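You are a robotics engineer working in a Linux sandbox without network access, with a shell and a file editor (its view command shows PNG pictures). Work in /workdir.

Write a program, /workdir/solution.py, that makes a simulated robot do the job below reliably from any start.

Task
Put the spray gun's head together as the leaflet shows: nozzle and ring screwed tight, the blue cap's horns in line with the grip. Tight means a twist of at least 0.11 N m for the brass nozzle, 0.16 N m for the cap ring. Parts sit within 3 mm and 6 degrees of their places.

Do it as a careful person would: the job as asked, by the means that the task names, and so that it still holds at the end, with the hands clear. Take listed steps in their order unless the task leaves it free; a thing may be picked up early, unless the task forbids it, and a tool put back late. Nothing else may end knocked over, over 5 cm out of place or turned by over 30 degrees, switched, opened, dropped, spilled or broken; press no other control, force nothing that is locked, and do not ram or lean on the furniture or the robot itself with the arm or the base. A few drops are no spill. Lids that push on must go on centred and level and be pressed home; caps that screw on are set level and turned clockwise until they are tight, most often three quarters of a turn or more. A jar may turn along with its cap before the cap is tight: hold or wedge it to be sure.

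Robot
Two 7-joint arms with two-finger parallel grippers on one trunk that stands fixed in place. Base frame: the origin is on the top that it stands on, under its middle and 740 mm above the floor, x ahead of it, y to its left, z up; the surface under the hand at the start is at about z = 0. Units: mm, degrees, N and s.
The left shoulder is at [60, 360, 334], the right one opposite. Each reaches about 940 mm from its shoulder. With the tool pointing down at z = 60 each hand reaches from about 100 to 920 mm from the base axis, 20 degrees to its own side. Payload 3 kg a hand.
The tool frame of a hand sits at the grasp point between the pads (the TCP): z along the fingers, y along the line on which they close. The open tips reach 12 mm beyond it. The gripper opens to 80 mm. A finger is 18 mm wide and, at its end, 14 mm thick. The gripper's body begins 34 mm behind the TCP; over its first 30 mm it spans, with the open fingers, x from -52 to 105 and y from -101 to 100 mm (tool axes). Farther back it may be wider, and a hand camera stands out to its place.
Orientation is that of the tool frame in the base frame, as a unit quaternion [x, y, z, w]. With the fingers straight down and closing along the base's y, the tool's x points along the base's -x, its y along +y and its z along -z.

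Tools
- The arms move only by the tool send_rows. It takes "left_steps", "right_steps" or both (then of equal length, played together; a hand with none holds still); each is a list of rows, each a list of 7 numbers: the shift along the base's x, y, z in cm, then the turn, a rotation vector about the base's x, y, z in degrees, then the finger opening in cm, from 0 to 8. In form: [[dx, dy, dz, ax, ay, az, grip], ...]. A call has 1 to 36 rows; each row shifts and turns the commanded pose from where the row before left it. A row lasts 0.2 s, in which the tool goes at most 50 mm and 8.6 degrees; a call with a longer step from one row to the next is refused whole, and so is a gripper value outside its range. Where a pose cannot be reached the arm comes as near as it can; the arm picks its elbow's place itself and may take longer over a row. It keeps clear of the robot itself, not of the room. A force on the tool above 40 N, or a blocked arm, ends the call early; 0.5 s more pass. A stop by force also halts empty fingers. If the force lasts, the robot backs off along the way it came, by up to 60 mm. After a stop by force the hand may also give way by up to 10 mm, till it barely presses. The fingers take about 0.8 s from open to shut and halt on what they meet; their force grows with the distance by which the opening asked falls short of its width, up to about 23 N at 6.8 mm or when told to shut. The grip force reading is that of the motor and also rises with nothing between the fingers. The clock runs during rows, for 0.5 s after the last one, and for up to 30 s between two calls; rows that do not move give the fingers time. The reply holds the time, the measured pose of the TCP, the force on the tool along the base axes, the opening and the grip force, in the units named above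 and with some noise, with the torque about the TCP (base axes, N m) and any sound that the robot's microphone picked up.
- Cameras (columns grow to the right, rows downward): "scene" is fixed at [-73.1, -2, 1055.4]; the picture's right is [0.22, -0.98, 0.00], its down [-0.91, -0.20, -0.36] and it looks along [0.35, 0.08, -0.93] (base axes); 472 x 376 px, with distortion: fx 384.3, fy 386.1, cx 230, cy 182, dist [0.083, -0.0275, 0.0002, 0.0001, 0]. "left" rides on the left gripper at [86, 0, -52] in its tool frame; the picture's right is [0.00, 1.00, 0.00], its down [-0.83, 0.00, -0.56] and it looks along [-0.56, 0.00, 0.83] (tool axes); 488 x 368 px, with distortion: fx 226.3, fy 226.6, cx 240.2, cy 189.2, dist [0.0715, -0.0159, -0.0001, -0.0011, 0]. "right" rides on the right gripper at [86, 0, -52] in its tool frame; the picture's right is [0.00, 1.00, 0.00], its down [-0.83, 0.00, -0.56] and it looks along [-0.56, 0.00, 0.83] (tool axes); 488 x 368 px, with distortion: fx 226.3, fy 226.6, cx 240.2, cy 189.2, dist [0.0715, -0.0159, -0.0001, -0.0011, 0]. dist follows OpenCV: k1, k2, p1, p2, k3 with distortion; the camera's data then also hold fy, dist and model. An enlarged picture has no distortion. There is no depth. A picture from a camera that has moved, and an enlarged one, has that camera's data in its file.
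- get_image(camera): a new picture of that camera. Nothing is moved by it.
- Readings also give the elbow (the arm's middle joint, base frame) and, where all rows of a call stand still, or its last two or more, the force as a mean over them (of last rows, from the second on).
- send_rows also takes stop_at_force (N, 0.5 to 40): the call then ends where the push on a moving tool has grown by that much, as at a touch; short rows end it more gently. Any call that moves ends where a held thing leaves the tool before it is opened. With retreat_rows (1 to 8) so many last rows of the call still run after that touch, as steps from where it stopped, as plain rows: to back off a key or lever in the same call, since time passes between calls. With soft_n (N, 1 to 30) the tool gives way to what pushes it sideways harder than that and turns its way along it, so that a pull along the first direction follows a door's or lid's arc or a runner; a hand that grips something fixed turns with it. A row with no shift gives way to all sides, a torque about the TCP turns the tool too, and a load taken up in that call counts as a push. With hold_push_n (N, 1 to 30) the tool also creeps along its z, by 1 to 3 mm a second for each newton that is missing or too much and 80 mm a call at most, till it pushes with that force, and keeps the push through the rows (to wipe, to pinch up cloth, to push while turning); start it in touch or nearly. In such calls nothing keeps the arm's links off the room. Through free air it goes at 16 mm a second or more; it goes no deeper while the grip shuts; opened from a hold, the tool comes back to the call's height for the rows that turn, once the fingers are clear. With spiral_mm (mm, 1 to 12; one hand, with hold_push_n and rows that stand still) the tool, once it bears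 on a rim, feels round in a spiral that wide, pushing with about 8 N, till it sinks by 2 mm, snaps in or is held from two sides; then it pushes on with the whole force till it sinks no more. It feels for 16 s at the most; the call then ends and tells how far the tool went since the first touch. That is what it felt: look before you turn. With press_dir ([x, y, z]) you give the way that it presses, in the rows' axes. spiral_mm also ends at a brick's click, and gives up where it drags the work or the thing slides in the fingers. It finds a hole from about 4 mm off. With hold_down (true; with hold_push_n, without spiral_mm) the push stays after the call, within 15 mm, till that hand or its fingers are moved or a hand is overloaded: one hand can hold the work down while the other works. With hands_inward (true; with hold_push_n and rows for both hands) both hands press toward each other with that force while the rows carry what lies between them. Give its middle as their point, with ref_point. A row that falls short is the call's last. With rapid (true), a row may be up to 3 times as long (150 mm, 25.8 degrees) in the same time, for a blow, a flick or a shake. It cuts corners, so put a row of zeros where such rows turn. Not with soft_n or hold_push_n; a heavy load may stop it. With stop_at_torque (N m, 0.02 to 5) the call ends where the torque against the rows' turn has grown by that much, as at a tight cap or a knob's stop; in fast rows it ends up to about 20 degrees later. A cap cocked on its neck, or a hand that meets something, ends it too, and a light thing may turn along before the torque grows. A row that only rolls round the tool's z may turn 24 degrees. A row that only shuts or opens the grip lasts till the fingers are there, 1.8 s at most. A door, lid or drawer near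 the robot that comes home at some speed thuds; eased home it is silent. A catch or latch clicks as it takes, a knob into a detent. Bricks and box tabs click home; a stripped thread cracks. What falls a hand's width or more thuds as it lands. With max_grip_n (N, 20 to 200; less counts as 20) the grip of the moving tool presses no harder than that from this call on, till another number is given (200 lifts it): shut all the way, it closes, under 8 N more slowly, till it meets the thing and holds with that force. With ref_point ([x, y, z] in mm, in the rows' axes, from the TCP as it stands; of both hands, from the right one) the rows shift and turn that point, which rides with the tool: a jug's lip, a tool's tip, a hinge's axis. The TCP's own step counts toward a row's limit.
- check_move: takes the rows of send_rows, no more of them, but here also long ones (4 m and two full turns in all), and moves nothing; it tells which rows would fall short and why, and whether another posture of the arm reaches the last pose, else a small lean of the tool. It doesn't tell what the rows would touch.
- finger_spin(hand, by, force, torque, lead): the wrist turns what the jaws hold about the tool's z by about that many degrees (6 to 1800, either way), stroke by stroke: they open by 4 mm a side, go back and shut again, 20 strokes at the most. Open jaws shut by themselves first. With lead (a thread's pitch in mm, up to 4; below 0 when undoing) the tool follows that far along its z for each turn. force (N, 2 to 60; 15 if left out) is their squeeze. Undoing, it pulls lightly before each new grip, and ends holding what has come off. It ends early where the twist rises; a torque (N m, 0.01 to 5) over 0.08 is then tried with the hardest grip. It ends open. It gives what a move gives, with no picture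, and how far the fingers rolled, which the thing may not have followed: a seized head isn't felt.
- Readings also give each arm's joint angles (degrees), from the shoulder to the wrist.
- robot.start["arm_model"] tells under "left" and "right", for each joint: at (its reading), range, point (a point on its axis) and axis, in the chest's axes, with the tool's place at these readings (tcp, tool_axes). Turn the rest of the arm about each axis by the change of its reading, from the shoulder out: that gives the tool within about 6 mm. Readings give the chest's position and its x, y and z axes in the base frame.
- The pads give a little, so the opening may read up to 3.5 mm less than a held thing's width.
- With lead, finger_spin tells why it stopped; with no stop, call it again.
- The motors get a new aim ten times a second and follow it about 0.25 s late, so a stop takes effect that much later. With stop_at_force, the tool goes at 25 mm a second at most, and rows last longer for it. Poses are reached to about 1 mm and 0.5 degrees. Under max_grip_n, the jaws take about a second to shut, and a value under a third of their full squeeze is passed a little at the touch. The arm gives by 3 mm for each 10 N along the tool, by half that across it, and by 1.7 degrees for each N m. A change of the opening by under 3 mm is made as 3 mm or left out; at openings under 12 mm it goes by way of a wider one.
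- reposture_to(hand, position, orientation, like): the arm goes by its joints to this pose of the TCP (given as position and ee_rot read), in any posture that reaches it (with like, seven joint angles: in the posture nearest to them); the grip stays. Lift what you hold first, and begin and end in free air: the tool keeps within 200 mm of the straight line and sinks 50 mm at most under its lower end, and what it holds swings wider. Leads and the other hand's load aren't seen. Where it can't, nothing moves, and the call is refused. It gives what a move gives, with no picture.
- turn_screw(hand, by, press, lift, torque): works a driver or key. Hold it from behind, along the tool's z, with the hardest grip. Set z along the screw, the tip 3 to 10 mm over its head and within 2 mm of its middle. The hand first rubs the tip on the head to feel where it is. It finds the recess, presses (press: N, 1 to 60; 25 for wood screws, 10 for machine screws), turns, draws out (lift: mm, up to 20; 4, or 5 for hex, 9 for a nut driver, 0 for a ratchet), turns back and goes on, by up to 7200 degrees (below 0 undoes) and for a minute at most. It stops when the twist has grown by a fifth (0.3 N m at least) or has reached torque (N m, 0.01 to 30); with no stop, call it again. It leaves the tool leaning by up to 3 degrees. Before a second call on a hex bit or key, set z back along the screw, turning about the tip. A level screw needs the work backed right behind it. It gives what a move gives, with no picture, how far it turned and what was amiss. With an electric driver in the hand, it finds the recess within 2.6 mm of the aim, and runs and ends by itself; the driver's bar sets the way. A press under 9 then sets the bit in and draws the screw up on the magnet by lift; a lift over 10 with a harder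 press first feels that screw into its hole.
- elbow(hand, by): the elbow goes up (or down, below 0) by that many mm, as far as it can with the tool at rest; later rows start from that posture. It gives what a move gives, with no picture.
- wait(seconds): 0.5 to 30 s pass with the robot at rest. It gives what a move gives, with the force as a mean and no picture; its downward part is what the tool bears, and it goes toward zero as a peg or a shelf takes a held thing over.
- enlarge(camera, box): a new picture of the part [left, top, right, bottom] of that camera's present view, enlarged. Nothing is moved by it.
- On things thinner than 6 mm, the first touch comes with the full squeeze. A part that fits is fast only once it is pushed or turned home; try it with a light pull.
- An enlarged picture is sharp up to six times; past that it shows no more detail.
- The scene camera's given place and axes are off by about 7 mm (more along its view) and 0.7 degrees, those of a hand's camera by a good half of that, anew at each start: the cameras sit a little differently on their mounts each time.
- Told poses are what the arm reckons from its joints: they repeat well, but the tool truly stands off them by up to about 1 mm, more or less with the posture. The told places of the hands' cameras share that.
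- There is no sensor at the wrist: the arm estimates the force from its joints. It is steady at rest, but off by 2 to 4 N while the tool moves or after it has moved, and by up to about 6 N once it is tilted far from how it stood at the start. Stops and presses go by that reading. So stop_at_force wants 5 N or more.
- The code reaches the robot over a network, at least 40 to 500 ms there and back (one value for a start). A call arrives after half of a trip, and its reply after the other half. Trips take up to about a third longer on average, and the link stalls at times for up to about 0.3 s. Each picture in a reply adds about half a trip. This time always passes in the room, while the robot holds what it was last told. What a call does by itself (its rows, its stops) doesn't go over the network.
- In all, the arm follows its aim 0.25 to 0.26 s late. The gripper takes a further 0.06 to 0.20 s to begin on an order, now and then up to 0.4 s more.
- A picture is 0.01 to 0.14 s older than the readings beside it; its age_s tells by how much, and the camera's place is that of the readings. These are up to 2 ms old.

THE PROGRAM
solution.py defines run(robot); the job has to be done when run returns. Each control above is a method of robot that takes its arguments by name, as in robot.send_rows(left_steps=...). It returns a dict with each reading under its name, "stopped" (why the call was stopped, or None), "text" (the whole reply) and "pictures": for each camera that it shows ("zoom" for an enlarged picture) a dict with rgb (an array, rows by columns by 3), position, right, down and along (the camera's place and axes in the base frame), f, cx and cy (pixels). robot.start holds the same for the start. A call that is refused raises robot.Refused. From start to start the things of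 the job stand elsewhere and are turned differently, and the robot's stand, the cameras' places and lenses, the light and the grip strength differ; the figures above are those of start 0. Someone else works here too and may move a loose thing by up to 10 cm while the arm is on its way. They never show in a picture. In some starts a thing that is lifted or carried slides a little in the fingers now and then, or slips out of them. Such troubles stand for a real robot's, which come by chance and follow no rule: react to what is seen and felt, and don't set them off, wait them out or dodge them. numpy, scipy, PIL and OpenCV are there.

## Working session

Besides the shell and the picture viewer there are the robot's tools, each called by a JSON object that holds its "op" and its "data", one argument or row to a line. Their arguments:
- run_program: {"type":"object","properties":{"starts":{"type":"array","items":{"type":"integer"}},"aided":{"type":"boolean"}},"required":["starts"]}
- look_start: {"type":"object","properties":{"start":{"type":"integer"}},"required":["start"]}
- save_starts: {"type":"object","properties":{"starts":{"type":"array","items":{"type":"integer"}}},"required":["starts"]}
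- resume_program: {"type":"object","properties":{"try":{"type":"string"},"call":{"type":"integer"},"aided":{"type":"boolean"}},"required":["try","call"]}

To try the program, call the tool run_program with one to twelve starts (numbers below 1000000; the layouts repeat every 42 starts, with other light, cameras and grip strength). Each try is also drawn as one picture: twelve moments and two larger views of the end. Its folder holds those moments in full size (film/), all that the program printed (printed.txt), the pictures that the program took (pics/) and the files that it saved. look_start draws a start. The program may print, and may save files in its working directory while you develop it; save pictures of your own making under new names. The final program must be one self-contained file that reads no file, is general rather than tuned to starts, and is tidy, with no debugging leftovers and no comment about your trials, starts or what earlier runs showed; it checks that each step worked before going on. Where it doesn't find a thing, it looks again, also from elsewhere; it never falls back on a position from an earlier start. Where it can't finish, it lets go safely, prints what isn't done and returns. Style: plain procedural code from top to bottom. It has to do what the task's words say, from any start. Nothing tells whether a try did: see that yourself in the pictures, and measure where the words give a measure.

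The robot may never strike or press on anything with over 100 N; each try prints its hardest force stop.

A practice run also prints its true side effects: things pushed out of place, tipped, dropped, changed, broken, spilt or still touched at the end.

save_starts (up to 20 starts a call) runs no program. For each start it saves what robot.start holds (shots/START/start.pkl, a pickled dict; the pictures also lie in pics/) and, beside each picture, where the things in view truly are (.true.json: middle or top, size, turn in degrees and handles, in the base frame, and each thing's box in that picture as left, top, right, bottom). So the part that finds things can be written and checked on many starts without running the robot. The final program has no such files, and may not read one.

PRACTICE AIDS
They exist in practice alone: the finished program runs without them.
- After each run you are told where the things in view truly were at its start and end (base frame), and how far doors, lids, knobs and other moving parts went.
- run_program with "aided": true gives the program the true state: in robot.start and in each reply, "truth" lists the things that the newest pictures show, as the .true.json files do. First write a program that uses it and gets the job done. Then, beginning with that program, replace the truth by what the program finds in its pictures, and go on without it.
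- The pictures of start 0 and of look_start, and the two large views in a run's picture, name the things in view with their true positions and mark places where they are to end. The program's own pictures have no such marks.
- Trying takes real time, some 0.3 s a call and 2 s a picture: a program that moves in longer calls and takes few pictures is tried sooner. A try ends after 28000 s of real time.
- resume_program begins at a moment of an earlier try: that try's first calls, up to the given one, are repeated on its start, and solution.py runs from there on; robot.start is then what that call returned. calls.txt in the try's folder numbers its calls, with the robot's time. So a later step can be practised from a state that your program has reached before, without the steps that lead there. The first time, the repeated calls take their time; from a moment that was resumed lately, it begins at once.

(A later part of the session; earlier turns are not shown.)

```bash
cd /workdir; ls; ls src; cat mk.sh; cat devhead.py; cat src/a_head.py; cat src/b_arm.py
```

```text
__pycache__
am.py
base0.py
devhead.py
dv.py
e.py
e1.py
e2.py
lib.py
mk.sh
mont.py
mount0.pkl
pics
runs
shots
solution.py
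src
start0
t1.py
t2.py
t3.py
tab.py
a_head.py
b_arm.py
c_fit.py
d_move.py
f_plan.py
#!/bin/bash
# usage: mk.sh experiment.py  -> dev solution
cd /workdir; cat src/[a-y]_*.py > solution.py; echo "VERBOSE=True" >> solution.py; cat $1 >> solution.py; cat devhead.py >> solution.py; python3 -m py_compile solution.py

import pickle as _pk, time as _tm, traceback as _tb
np.set_printoptions(suppress=True,linewidth=220,precision=1)
class Spy:
    """logs calls and pictures"""
    def __init__(s,robot,verbose=True):
        s._r=robot; s.h="right"; s.start=robot.start; s.Refused=robot.Refused; s.log=[]; s.n=0; s.last=robot.start; s.tag=''; s.verbose=verbose; s.w=None; s.t0=_tm.time(); s.truth=None
    def __getattr__(s,name):
        f=getattr(s._r,name)
        def call(**kw):
            try: r=f(**kw)
            except s.Refused as e:
                print(f'  [{s.n}] REFUSED',name,str(e)[:300]); raise
            s.n+=1
            if r.get('truth'): s.truth={t['name']:t for t in r['truth']}
            if r.get('pictures'):
                for c,p in r['pictures'].items():
                    w=s.w
                    s.log.append(dict(n=s.n,tag=s.tag,camera=kw.get('camera'),pic=p,state={k:v for k,v in s.last.items() if k not in('pictures','text','truth')},truth=r.get('truth'),
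                        mount=w and dict(w.mount),told_mount=w and dict(w.told_mount),gun=w and w.gun,board=w and w.board,leaflet=w and w.leaflet))
            elif 't' in r:
                s.last=r
                h=kw.get('hand') or ('left' if 'left_steps' in kw else 'right' if 'right_steps' in kw else getattr(s,'h','right')); s.h=h
                ex=[l for l in r['text'].split('\n') if not l.startswith(('t:','left_','right_','chest','left joints','right joints'))]
                if s.verbose or ex or r['stopped']:
                    o={k:v for k,v in kw.items() if k not in('left_steps','right_steps','hand','position','orientation','like')}
                    dq=f" dq{np.abs(np.array(r[h+'_joint angles'])-kw['like']).max():.0f}" if 'like' in kw else ''
                    print(f"  [{s.n}] {r['t']} {name[:6]} {h[0]} {o or ''} p{r[h+'_position']} F{r[h+'_contact_force']} T{r[h+'_wrist_torque']} w{r[h+'_width']}/{r[h+'_finger_force']} q{np.round(r[h+'_joint angles']).astype(int).tolist()}{dq}",r['stopped'] or '',ex or '')
            return r
        return call
    def save(s):
        _pk.dump(dict(start=s.start,log=s.log),open('log.pkl','wb')); print('calls',s.n,'pics',len(s.log),'real',round(_tm.time()-s.t0),'cpu',round(_tm.process_time()))
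    def tr(s,*names):
        for n,t in (s.truth or {}).items():
            if any(k in n for k in names): print('     TRUTH',n,t['centre'],'yaw',t['yaw'],'tilt',t['tilt'],t['foot_top_z'])
def run(robot):
    spy=Spy(robot,VERBOSE)
    try: job(spy)
    except Exception: _tb.print_exc(file=__import__('sys').stdout)
    finally: spy.save()
"""Assemble the spray gun's head: seal, nozzle, baffle, air cap, cap ring.

Lengths are in mm, angles in degrees. A pose is a pair (position, rotation matrix)
in the base frame. A part's own frame has its origin in the middle of its lower
face and z along its axis.
"""
import itertools
from types import SimpleNamespace

import cv2
import numpy as np
from scipy.sparse.csgraph import dijkstra
from scipy.spatial import ConvexHull
from scipy.spatial.transform import Rotation

HANDS = ("left", "right")
EX, EY, EZ = np.eye(3)
DOWN = np.diag([-1.0, 1.0, -1.0])


class Trouble(Exception):
    """A step did not work out; the text says which."""


# ---------------------------------------------------------------- geometry

def unit(v):
    v = np.asarray(v, float)
    return v / np.maximum(np.linalg.norm(v, axis=-1, keepdims=True), 1e-9)


def turn(rotvec):
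    return Rotation.from_rotvec(rotvec, degrees=True).as_matrix()


def rotvec(matrix):
    return Rotation.from_matrix(matrix).as_rotvec(degrees=True)


def angle(a, b):
    return np.degrees(np.arccos(np.clip(np.sum(unit(a) * unit(b), -1), -1, 1)))


def swing(a, b):
    """The shortest rotation that takes direction a to direction b."""
    normal = np.cross(a, b)
    if np.linalg.norm(normal) < 1e-6:
        normal = np.cross(a, [0.6, 0.48, 0.64])
    return turn(unit(normal) * angle(a, b))


def compose(a, b):
    return a[0] + a[1] @ b[0], a[1] @ b[1]


def inverse(a):
    return -a[1].T @ a[0], a[1].T


def shifted(pose, shift):
    return pose[0] + shift, pose[1]


def leaning(yaw, lean):
    """Fingers down, turned by yaw; a positive lean lowers the camera's side."""
    return turn(EZ * yaw) @ DOWN @ turn(-EY * lean)


# ---------------------------------------------------------------- arm and room model

def box_balls(low, high, radius):
    """Balls (x, y, z, radius) that line the inside of a box."""
    low, high = np.minimum(low, high) + radius, np.maximum(low, high) - radius
    counts = np.ceil((high - low) / (1.8 * radius)).astype(int) + 1
    return np.array([[*(low + (high - low) * np.array(i) / np.maximum(counts - 1, 1)), radius]
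                     for i in itertools.product(*map(range, counts))
                     if any(k in (0, n - 1) for k, n in zip(i, counts))])


def line_balls(a, b, radius):
    count = int(np.linalg.norm(np.subtract(b, a)) / radius) + 2
    return np.c_[np.linspace(a, b, count), np.full(count, radius)]


HAND_BALLS = np.vstack([
    box_balls((-32, -102, -100), (32, 102, -35), 13), box_balls((-53, -17, -85), (-30, 17, -41), 9),
    [[94, 0, -64, 23], [0, 75, -125, 32], [0, -75, -125, 32]], line_balls((35, 0, -95), (80, 0, -72), 12),
    line_balls((0, 0, -130), (0, 0, -170), 47)])
PAD_BALLS = box_balls((-9, 0, -9), (9, 14, 12), 3.5)
SHANK_BALLS = box_balls((-10.5, 9, -37), (10.5, 27, -12), 7)


def finger_balls(width):
    one = np.vstack([PAD_BALLS, SHANK_BALLS]) + [0, width / 2, 0, 0]
    return np.vstack([one, one * [1, -1, 1, 1]])


def place_balls(balls, position, rotation):
    """Balls carried by one pose or by a stack of poses."""
    centres = balls[:, :3] @ np.swapaxes(rotation, -1, -2) + np.asarray(position)[..., None, :]
    return np.concatenate([centres, np.broadcast_to(balls[:, 3:], centres.shape[:-1] + (1,))], -1)


def make_arm(start, hand):
    """The arm's joints, and balls that cover its links, at the readings of the start."""
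    told = start["arm_model"][hand]
    chest, axes = np.array(start["chest position"]), np.array(start["chest axes"]).T
    point = np.array(told["point"]) @ axes.T + chest
    axis = unit(np.array(told["axis"]) @ axes.T)
    tool = np.array(told["tcp"]) @ axes.T + chest, Rotation.from_matrix(axes @ np.array(told["tool_axes"]).T).as_matrix()
    shoulder, elbow, wrist = point[1], point[3], point[4]
    along = axis[4] * np.sign(axis[4] @ (wrist - elbow))
    aside = axis[5]
    links = {
        1: np.vstack([line_balls(shoulder - 65 * axis[1], shoulder + 65 * axis[1], 62),
                      line_balls(shoulder, point[2] - 60 * unit(point[2] - shoulder), 62)]),
        2: line_balls(elbow - 55 * axis[3], elbow + 55 * axis[3], 58),
        4: np.vstack([line_balls(wrist - 350 * along, wrist - 210 * along, 58),
                      line_balls(wrist - 190 * along + 65 * aside, wrist + 85 * aside, 42),
                      line_balls(wrist, wrist + 45 * aside, 55)]),
        5: line_balls(tool[0] - 190 * tool[1][:, 2], tool[0] - 245 * tool[1][:, 2], 48)}
    return SimpleNamespace(at=np.array(told["at"]), range=np.array(told["range"]), point=point, axis=axis,
                           tool=tool, links=links, foot=shoulder * [1, 1, 0])


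def joint_motions(arm, joints):
    """How each link is displaced at these joint angles (a stack of them)."""
    position, rotation = np.zeros((len(joints), 3)), np.tile(np.eye(3), (len(joints), 1, 1))
    motions = []
    for j in range(7):
        step = turn((joints[:, j, None] - arm.at[j]) * arm.axis[j])
        position = position + np.einsum("nij,nj->ni", rotation, arm.point[j] - step @ arm.point[j])
        rotation = rotation @ step
        motions.append((position, rotation))
    return motions


def tool_poses(arm, motions):
    position, rotation = motions[6]
    return position + rotation @ arm.tool[0], rotation @ arm.tool[1]


def solve_joints(arm, positions, rotations, joints, rounds=40, centring=0.25):
    """Damped least squares from the given joints; also tells which poses were reached."""
    joints = np.array(joints, float)
    low, high = arm.range.T + [[3], [-3]]
    for k in range(rounds + 1):
        motions = joint_motions(arm, joints)
        position, rotation = tool_poses(arm, motions)
        error = np.c_[(positions - position) / 300, np.radians(rotvec(rotations @ rotation.transpose(0, 2, 1)))]
        if k == rounds:
            return joints, np.linalg.norm(error, axis=1) < 0.005
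        axes = np.stack([m[1] @ a for m, a in zip(motions, arm.axis)], 1)
        points = np.stack([m[0] + m[1] @ p for m, p in zip(motions, arm.point)], 1)
        jacobian_t = np.concatenate([np.cross(axes, position[:, None] - points) / 300, axes], 2)
        jacobian = jacobian_t.transpose(0, 2, 1)
        away = np.clip(1 - (joints - low) / 35, 0, 1) ** 2 - np.clip(1 - (high - joints) / 35, 0, 1) ** 2
        bias = away * (centring if k < rounds - 6 else 0.0)
        wanted = error - np.einsum("nij,nj->ni", jacobian, bias)
        step = bias + (jacobian_t @ np.linalg.solve(jacobian @ jacobian_t + 0.002 * np.eye(6), wanted[..., None]))[..., 0]
        step *= np.minimum(1, 0.5 / np.maximum(np.abs(step).max(1, keepdims=True), 1e-9))
        joints = np.clip(joints + np.degrees(step), low, high)


def link_balls(arm, motions):
    return np.concatenate([place_balls(balls, *motions[j]) for j, balls in arm.links.items()], 1)


def box_distance(points, low, high):
    over = np.maximum(np.subtract(low, points), points - high)
    return np.linalg.norm(np.maximum(over, 0), axis=-1) + np.minimum(over.max(-1), 0)


def rod_distance(points, a, b, radius):
    """Distance to a flat-ended cylinder from a to b."""
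    length = np.linalg.norm(np.subtract(b, a))
    axis = np.subtract(b, a) / length
    offset = points - a
    along = offset @ axis
    radial = np.sqrt(np.maximum(np.sum(offset ** 2, -1) - along ** 2, 0)) - radius
    axial = np.abs(along - length / 2) - length / 2
    return np.hypot(np.maximum(radial, 0), np.maximum(axial, 0)) + np.minimum(np.maximum(radial, axial), 0)


def solids_distance(points, solids):
    """Distance to the nearest of some boxes (low, high) and cylinders (a, b, radius)."""
    return np.min([(box_distance if len(s) == 2 else rod_distance)(points, *s) for s in solids], 0)


def local(points, pose):
    return (points - pose[0]) @ pose[1]


# The gun's frame: origin in the middle of the head's face, y toward the grip.
HEAD_HEIGHT = 149.0
GUN_SOLIDS = [((0, 0, -130), (0, 0, 0), 19), ((0, 0, -70), (0, 0, -48), 27), ((-9, 15, -62), (9, 107, -26)),
              ((0, 0, -82), (0, 178, -122), 20), ((0, -15, -28), (0, -46, -38), 9), ((0, -44, -37), (0, -62, -42), 22),
              ((0, -60, -41), (0, -126, -62), 30), ((15, -14, -130), (58, 14, -44)), ((-54, -60, -140), (54, 138, -126))]
MAST_SOLIDS = [((0, 0, 0), (0, 0, 50), 51), ((-75, -28, 45), (68, 28, 100)), ((-12, 0, 60), (-95, 0, 1000), 20)]
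BOARD_SIZE = np.array([230.0, 560.0, 9.0])
# The leaflet's frame: origin in the middle of its lower edge, z up its face, x into it.
LEAFLET_SIZE = np.array([420.0, 297.0])
LEAFLET_LEAN = 27.0


def foot_solids(arm):
    return [(arm.foot, arm.foot + 300 * EZ, 60), (arm.foot, arm.foot + 40 * EZ, 70),
            (arm.foot + [-155, -98, 0], arm.foot + [30, 98, 18]), (arm.foot + [-155, -70, 0], arm.foot + [10, 70, 95])]


def ground_gap(w, balls):
    """Least distance of the balls from the table and the work board."""
    points = balls[..., :3]
    gap = points[..., 2]
    if w.board is not None:
        gap = np.minimum(gap, box_distance(local(points, w.board), -BOARD_SIZE / 2, BOARD_SIZE / 2))
    return (gap - balls[..., 3]).min(-1)


def gun_gap(w, balls):
    if w.gun is None:
        return (balls[..., 2] - balls[..., 3]).min(-1) - 200
    stack = ((0, 0, 0), (0, 0, w.stack_top), w.stack_radius)
    return (solids_distance(local(balls[..., :3], w.gun), GUN_SOLIDS + [stack]) - balls[..., 3]).min(-1)


def room_gap(w, balls):
    """Least distance of the balls from the mast, the leaflet and the wall behind it."""
    points = balls[..., :3]
    gap = np.minimum(solids_distance(points, MAST_SOLIDS), points[..., 0] + 330)
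    if w.leaflet is None:
        gap = np.minimum(gap, box_distance(points, (380, -900, 0), (900, 900, 275)))
    else:
        half, height = LEAFLET_SIZE[0] / 2 + 10, LEAFLET_SIZE[1] + 8
        gap = np.minimum(gap, box_distance(local(points, w.leaflet), (-3, -half, -150), (200, half, height)))
        gap = np.minimum(gap, w.leaflet[0][0] + 270 - points[..., 0])
    return (gap - balls[..., 3]).min(-1)


def balls_gap(a, b):
    apart = np.sum(a[..., :3] ** 2, -1)[..., None] + np.sum(b[..., :3] ** 2, -1)[..., None, :] \
        - 2 * a[..., :3] @ np.swapaxes(b[..., :3], -1, -2)
    return (np.sqrt(np.maximum(apart, 0)) - a[..., 3:] - b[..., None, :, 3]).min((-1, -2))


def joints_of(w, hand):
    return np.array(w.reading[hand + "_joint angles"])


def other(hand):
    return HANDS[1 - HANDS.index(hand)]


def own_slack(w, hand, joints, extra=None):
    """By how much postures clear the room and the arm itself, beyond the margins kept.

    The balls in extra (fingers, a held part) ride on the tool and are to travel freely.
    """
    arm = w.arms[hand]
    motions = joint_motions(arm, joints)
    tool = tool_poses(arm, motions)
    links, body = link_balls(arm, motions), place_balls(HAND_BALLS, *tool)
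    slack = [ground_gap(w, links) - 20, gun_gap(w, links) - 15, room_gap(w, links) - 12, room_gap(w, body) - 6]
    if extra is not None:
        body = np.concatenate([body, place_balls(extra, *tool)], 1)
        slack += [ground_gap(w, body) - 45, gun_gap(w, body) - 14, room_gap(w, body) - 14]
    front = np.concatenate([links[:, -len(arm.links[5]) - 3:], body], 1)
    feet = foot_solids(arm) + foot_solids(w.arms[other(hand)])
    slack.append((solids_distance(front[..., :3], feet) - front[..., 3]).min(-1) - 15)
    slack.append(balls_gap(front, links[:, :len(arm.links[1])]) - 22)
    return np.min(slack, 0)


def partner_slack(w, hand, joints, partner_joints):
    balls = [np.concatenate([link_balls(arm, motions), place_balls(HAND_BALLS[::3], *tool_poses(arm, motions))], 1)
             for arm, stack in ((w.arms[hand], joints), (w.arms[other(hand)], partner_joints[None]))
             for motions in [joint_motions(arm, stack)]]
    return balls_gap(balls[0], balls[1][0]) - 28


def posture_slack(w, hand, joints, extra=None):
    return np.minimum(own_slack(w, hand, joints, extra), partner_slack(w, hand, joints, joints_of(w, other(hand))))


def limit_margin(arm, joints):
    return np.minimum(joints - arm.range[:, 0], arm.range[:, 1] - joints)


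REST_POSTURES = np.array([[-40.0, -30, 0, 125, 0, 85, -40], [-100, -20, 0, 135, 0, 65, -40], [-5, -40, 0, 125, 0, 95, -40]])


def postures(w, hand, poses):
    """Several tries at joint angles for each pose: joints, the pose's index, a cost."""
    arm = w.arms[hand]
    inward = -np.sign(arm.foot[1])
    seeds, owners = [], []
    for index, (position, rotation) in enumerate(poses):
        wrist = position - 207 * rotation[:, 2] - arm.foot
        heading = inward * np.degrees(np.arctan2(wrist[1], wrist[0]))
        for swivel, roll in itertools.product((-55, 0, 55), (-130, 30)):
            seeds.append([heading - swivel, 10 if np.hypot(*wrist[:2]) > 450 else -20, swivel, 125, 0, 60, roll])
            owners.append(index)
    owners = np.array(owners)
    positions, rotations = np.array([p[0] for p in poses]), np.array([p[1] for p in poses])
    joints, reached = solve_joints(arm, positions[owners], rotations[owners], seeds)
    joints, owners = joints[reached], owners[reached]
    tight = np.clip(1 - limit_margin(arm, joints) / 30, 0, 1) ** 2
    return joints, owners, 10 * tight.sum(1) + np.abs(joints[:, [2, 4]]).sum(1) / 60


def way_is_free(w, hand, a, b, extra):
    count = int(np.abs(b - a).max() / 2.5) + 2
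    slack = posture_slack(w, hand, np.linspace(a, b, count), extra)
    # An end that lies inside the margins may be left, as long as the way only gets freer from there.
    way = np.abs(b - a).max() * np.linspace(0, 1, count)
    needed = np.minimum(0, np.minimum(slack[0] - 2 + 0.5 * way, slack[-1] - 2 + 0.5 * way[::-1]))
    return bool(np.all(slack >= needed))


def joint_route(w, hand, goal, extra):
    """Postures that lead from the present one to the goal, straight between them."""
    arm, start = w.arms[hand], joints_of(w, hand)
    if way_is_free(w, hand, start, goal, extra):
        return [goal]
    nodes = [start, goal]
    position, rotation = tool_poses(arm, joint_motions(arm, np.array(nodes)))
    for height in (0.0, 260.0, 340.0, 420.0):
        raised = np.c_[position[:, :2], np.maximum(position[:, 2] + 50, height)]
        joints, reached = solve_joints(arm, raised, rotation, nodes[:2], 15)
        nodes += list(joints[reached])
    for end in (start, goal):
        nodes += [np.r_[end[0] + 0.7 * end[2], -20, 0, 115, 0, 85, end[6]]]
    spread = np.random.default_rng(0).normal(size=(60, 7)) * [25, 15, 20, 15, 20, 20, 20]
    nodes += list(np.clip(np.linspace(nodes[-2], nodes[-1], 60) + spread, *(arm.range.T + [[8], [-8]])))
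    nodes = np.array(nodes)
    nodes = nodes[np.r_[True, True, posture_slack(w, hand, nodes[2:], extra) > 0]]
    length = np.linalg.norm((nodes[:, None] - nodes) * [1, 1, 1, 1, 0.5, 0.5, 0.2], axis=2) + 15
    checked = set()
    for _ in range(150):
        total, before = dijkstra(np.where(np.isfinite(length), length, 0), indices=1, return_predecessors=True)
        if not np.isfinite(total[0]):
            break
        route = [0]
        while route[-1] != 1:
            route.append(before[route[-1]])
        for leg in zip(route, route[1:]):
            if leg not in checked and not way_is_free(w, hand, nodes[leg[0]], nodes[leg[1]], extra):
                length[leg] = length[leg[::-1]] = np.inf
                break
            checked.add(leg)
        else:
            return list(nodes[route[1:]])
    return None
```

```bash
cd /workdir; cat src/c_fit.py
```

```text
# ---------------------------------------------------------------- shapes and their edges in a picture

def make_shape(outline, rims, blocks=(), lines=(), round_=True):
    """A turned body with the closed outline [(radius, z), ...], plus convex blocks.

    rims are the corners of the outline that show as circles, lines further straight edges.
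    """
    outline = np.array(outline, float)
    height, radius = outline[:, 1].max(), outline[:, 0].max()
    bottom = outline[:, 1].min()
    solid = np.zeros((int((height - bottom) * 10) + 21, int(radius * 10) + 21), np.uint8)
    both = np.vstack([outline, outline[::-1] * [-1, 1]]) if outline[0, 0] == 0 else outline
    cv2.fillPoly(solid, [np.int32(np.round((both - [0, bottom]) * 10 + [0, 10]))], 1)
    lines, planes, hull = list(lines), [], []
    for corners in blocks:
        planes.append(ConvexHull(corners).equations)
        hull += list(corners)
        for k in range(4):
            lines += [(corners[k], corners[k + 4]), (corners[k + 4], corners[(k + 1) % 4 + 4])]
    around = np.radians(np.arange(0, 360, 15))
    hull = np.array(hull + [(r * np.cos(a), r * np.sin(a), z)
                            for r, z in outline[ConvexHull(np.vstack([outline, outline * [-1, 1]])).vertices % len(outline)]
                            for a in around])
    return SimpleNamespace(outline=outline, rims=outline[list(rims)], solid=cv2.erode(solid, np.ones((5, 5), np.uint8)),
                           bottom=bottom, planes=planes, lines=np.array(lines, float).reshape(-1, 2, 3),
                           hull=np.unique(hull.round(2), axis=0), radius=radius, height=hull[:, 2].max(), round=round_)


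def horn(side):
    return np.array([(x, side * y, z) for z, inner, outer in ((24.0, 6.0, 12.0), (35.8, 9.4, 11.8))
                     for x, y in ((-3.5, inner), (3.5, inner), (3.5, outer), (-3.5, outer))])


SHAPES = {
    "seal": make_shape([(6.25, 0), (9.3, 0), (9.3, 8.7), (9, 9), (6.7, 9), (6.25, 8.5)], (0, 1, 2, 5)),
    "nozzle": make_shape([(0, 16), (6.1, 10), (6.1, 0), (9.6, 0), (9.6, 10.5), (8.9, 11), (2.1, 21.7), (1.7, 24), (0, 24)],
                         (2, 3, 4, 7)),
    "baffle": make_shape([(10.25, 0), (16.45, 0), (16.45, 8.3), (15.8, 9), (10.9, 9), (10.25, 8.1)], (0, 1, 2, 4, 5)),
    "cap": make_shape([(3.9, 22), (10.5, 19), (10.5, 0), (16.45, 0), (16.45, 3), (13.45, 3), (13.45, 22.3), (12, 24), (3.9, 24)],
                      (2, 3, 4, 5, 7, 8), (horn(1), horn(-1)), round_=False),
    "ring": make_shape([(14, 18), (18.3, 18), (18.3, 0), (22.2, 0), (22.2, 19), (21, 21), (14.8, 21), (14, 20.2)],
                       (2, 3, 4, 5, 7)),
    "head": make_shape([(0, -40), (19, -40), (19, -15), (18, -15), (18, -1), (17, 0), (6, 0), (6, 15), (4.6, 16),
                        (1.2, 16), (1.2, 22.5), (0.5, 27), (0, 27)], (5, 8)),
}


def inside(shape, points):
    rows = np.clip((points[..., 2] - shape.bottom) * 10 + 10.5, 0, shape.solid.shape[0] - 1).astype(int)
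    columns = np.minimum(np.hypot(points[..., 0], points[..., 1]) * 10 + 0.5, shape.solid.shape[1] - 1).astype(int)
    within = shape.solid[rows, columns] > 0
    for planes in shape.planes:
        within |= (points @ planes[:, :3].T + planes[:, 3]).max(-1) < -0.2
    return within


def hidden(shape, points, eye):
    """Which points the shape hides from the eye; all in the shape's frame."""
    reach = np.r_[0.6:6:0.6, 6:50:1.5]
    return inside(shape, points[:, None] + unit(eye - points)[:, None] * reach[:, None]).any(1)


def shape_edges(shape, eye, spacing):
    """Points on the edges that the eye sees, with the edges' directions; in the shape's frame."""
    points, tangents, lines = [], [], list(shape.lines)
    for radius, z in shape.rims:
        a = np.linspace(0, 2 * np.pi, max(int(2 * np.pi * radius / spacing), 6), endpoint=False)
        points.append(np.c_[radius * np.cos(a), radius * np.sin(a), np.full_like(a, z)])
        tangents.append(np.c_[-np.sin(a), np.cos(a), 0 * a])
    distance, bearing = max(np.hypot(eye[0], eye[1]), 1e-6), np.arctan2(eye[1], eye[0])
    for (r0, z0), (r1, z1) in zip(shape.outline, shape.outline[1:]):
        if z1 - z0 > 1.5:
            grazing = (r0 + (r1 - r0) / (z1 - z0) * (eye[2] - z0)) / distance
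            for a in bearing + np.arccos(grazing) * np.array([1, -1]) if abs(grazing) < 1 else ():
                lines.append([(r * np.cos(a), r * np.sin(a), z) for r, z in ((r0, z0), (r1, z1))])
    for a, b in np.array(lines).reshape(-1, 2, 3):
        count = int(np.linalg.norm(b - a) / spacing) + 1
        points.append(a + np.outer((np.arange(count) + 0.5) / count, b - a))
        tangents.append(np.tile(unit(b - a), (count, 1)))
    points, tangents = np.vstack(points), np.vstack(tangents)
    seen = ~hidden(shape, points, eye)
    return points[seen], tangents[seen]


def behind_box(points, eye, low, high):
    """Which points a box hides from the eye."""
    way = eye - points
    way = np.where(np.abs(way) < 1e-6, 1e-6, way)
    a, b = (np.minimum(low, high) - points) / way, (np.maximum(low, high) - points) / way
    enter, leave = np.minimum(a, b).max(-1), np.maximum(a, b).min(-1)
    return (enter < leave) & (leave > 0) & (enter < 1)


def behind_fingers(view, points):
    if view.tool is None:
        return np.zeros(points.shape[:-1], bool)
    points, eye, half = local(points, view.tool), local(view.pose[0], view.tool), view.width / 2
    return np.any([behind_box(points, eye, (-x, side * (half + inner), near), (x, side * (half + outer), far))
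                   for side in (1, -1)
                   for x, inner, outer, near, far in ((10.5, -0.7, 16, -10.5, 13.5), (12, 6, 30, -40, -9))], 0)


def make_view(picture, pose, tool=None, width=80.0):
    """A picture without distortion, taken from the given camera pose."""
    rgb, focal = np.asarray(picture["rgb"]), float(picture["f"])
    lens = np.array([[focal, 0, picture["cx"]], [0, picture.get("fy", focal), picture["cy"]], [0, 0, 1]], float)
    if "dist" in picture:
        plain = lens.copy()
        plain[1, 1] = focal
        rgb = cv2.undistort(rgb, lens, np.array(picture["dist"], float), None, plain)
    return SimpleNamespace(rgb=rgb, focal=focal, centre=lens[:2, 2], pose=pose, tool=tool, width=width, slopes=None,
                           size=np.array(rgb.shape[1::-1]))


def project(view, points, pose=None):
    seen = local(np.asarray(points, float), pose or view.pose)
    return view.centre + view.focal * seen[..., :2] / np.maximum(seen[..., 2:], 1.0)


def rays(view, pixels):
    flat = (np.asarray(pixels, float) - view.centre) / view.focal
    return np.concatenate([flat, np.ones(flat.shape[:-1] + (1,))], -1) @ view.pose[1].T


def on_level(view, pixels, height):
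    way = rays(view, pixels)
    return view.pose[0] + way * (height - view.pose[0][2]) / np.minimum(way[..., 2:], -1e-3)


def in_picture(view, pixels, border=3):
    return np.all((pixels >= border) & (pixels < view.size - border), -1)


def sample(image, pixels):
    pixels = np.asarray(pixels, np.float32)
    flat = pixels.reshape(-1, pixels.shape[-2], 2)
    values = cv2.remap(image, flat, None, cv2.INTER_LINEAR, borderMode=cv2.BORDER_REPLICATE)
    return values.reshape(pixels.shape[:-1] + image.shape[2:])


def slopes(view):
    """Per pixel: the colour gradient's products xx, xy and yy, in units of a faint edge."""
    if view.slopes is None:
        smooth = cv2.GaussianBlur(np.sqrt(view.rgb.astype(np.float32) + 4), (0, 0), 1.1)
        dx, dy = cv2.Sobel(smooth, -1, 1, 0) / 8, cv2.Sobel(smooth, -1, 0, 1) / 8
        products = np.dstack([(dx * dx).sum(2), (dx * dy).sum(2), (dy * dy).sum(2)])
        view.slopes = products / max(12 * np.median(products[..., 0] + products[..., 2]), 0.005)
    return view.slopes


def across(products, normals):
    """Edge strength across the normals less that along them, and the whole strength."""
    xx, xy, yy = np.moveaxis(products, -1, 0)
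    nx, ny = np.moveaxis(normals, -1, 0)
    return (xx - yy) * (nx * nx - ny * ny) + 4 * xy * nx * ny, xx + yy


def visible_edges(view, shape, pose, spacing, covers=()):
    """Edge points (in the shape's frame) that show in the view, their pixels and normals there."""
    points, tangents = shape_edges(shape, local(view.pose[0], pose), spacing)
    world = pose[0] + points @ pose[1].T
    pixels = project(view, world)
    along = unit(project(view, world + 0.05 * tangents @ pose[1].T) - pixels)
    keep = in_picture(view, pixels) & ~behind_fingers(view, world)
    for cover, cover_pose in covers:
        keep &= ~hidden(cover, local(world, cover_pose), local(view.pose[0], cover_pose))
    return points[keep], pixels[keep], along[keep, ::-1] * [1, -1]


def match_edges(view, pixels, normals, reach):
    """For each model pixel, how far along its normal the best edge lies, and how good that is."""
    steps = np.arange(-np.ceil(reach) - 1, np.ceil(reach) + 1.1, 0.5)
    strength, whole = across(sample(slopes(view), pixels[:, None] + normals[:, None] * steps[:, None]), normals[:, None])
    quality = np.maximum(strength, 0) ** 2 / (whole + 1e-6) / (whole + 1)
    peak = np.zeros_like(quality, bool)
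    peak[:, 1:-1] = (strength[:, 1:-1] >= strength[:, :-2]) & (strength[:, 1:-1] > strength[:, 2:])
    merit = peak * quality * np.maximum(strength, 0) ** 0.15 * np.exp(-0.5 * (steps / (0.7 * reach)) ** 2)
    rows, best = np.arange(len(pixels)), np.clip(merit.argmax(1), 1, len(steps) - 2)
    before, at, after = (strength[rows, best + k] for k in (-1, 0, 1))
    offset = steps[best] + 0.25 * np.clip((after - before) / np.maximum(2 * at - before - after, 1e-6), -1, 1)
    return offset, quality[rows, best] * peak[rows, best]


def fit_edges(staging, spread, reaches=(3.0, 2.0, 1.2, 0.8, 0.5, 0.4), covers=()):
    """Adjust some numbers till the shapes' edges lie on those of the pictures.

    staging(numbers) lists (view, camera pose, shape, pose); the numbers start at zero and are
    trusted to about spread. Returns them and, per entry, the share of edges that was found.
    """
    spread = np.asarray(spread, float)
    numbers = np.zeros(len(spread))
    for reach in reaches:
        matches, shares = [], []
        for view, camera, shape, pose in staging(numbers):
            slopes(view)
            view = SimpleNamespace(**{**vars(view), "pose": camera})
            points, pixels, normals = visible_edges(view, shape, pose, 0.8, covers)
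            if len(points) < 10:
                return numbers, np.zeros(1)
            scale = view.focal / np.linalg.norm(pose[0] - camera[0])
            offset, quality = match_edges(view, pixels, normals, max(reach * scale, 2.0))
            matches.append((points, pixels + normals * offset[:, None], normals, quality, max(0.4 * reach * scale, 0.7)))
            shares.append(np.mean(quality * (np.abs(offset) < max(0.4 * scale, 1.3))))

        def misses(values):
            return np.concatenate([np.sum((project(view, pose[0] + m[0] @ pose[1].T, camera) - m[1]) * m[2], 1) / m[4]
                                   for (view, camera, _, pose), m in zip(staging(values), matches)])

        miss = misses(numbers)
        jacobian = np.stack([(misses(numbers + 0.01 * e) - miss) / 0.01 for e in np.eye(len(numbers))], 1)
        quality, step = np.concatenate([m[3] for m in matches]), np.zeros(len(numbers))
        for _ in range(6):
            weighted = jacobian.T * quality / (1 + (miss + jacobian @ step) ** 2) / 4
            step = -np.linalg.solve(weighted @ jacobian + np.diag(spread ** -2), weighted @ miss + numbers / spread ** 2)
        numbers = numbers + step
    return numbers, np.array(shares)


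def nudged(pose, numbers, pivot=0.0):
    """The pose shifted by numbers[:3] and turned by numbers[3:] about its own axes, at a height on its z."""
    rotation = pose[1] @ turn(numbers[3:6])
    return pose[0] + numbers[:3] + pivot * (pose[1][:, 2] - rotation[:, 2]), rotation


def fit_pose(views, shape, pose, shift=(10, 10, 10), tilt=15.0, covers=(), **options):
    """Refine a pose from the edges in the views; returns it and the share of edges found."""
    def staging(numbers):
        return [(view, view.pose, shape, nudged(pose, numbers, shape.height / 2)) for view in views]

    numbers, shares = fit_edges(staging, [*shift, tilt, tilt, 0.01 if shape.round else 20], covers=covers, **options)
    return nudged(pose, numbers, shape.height / 2), shares.mean()
```

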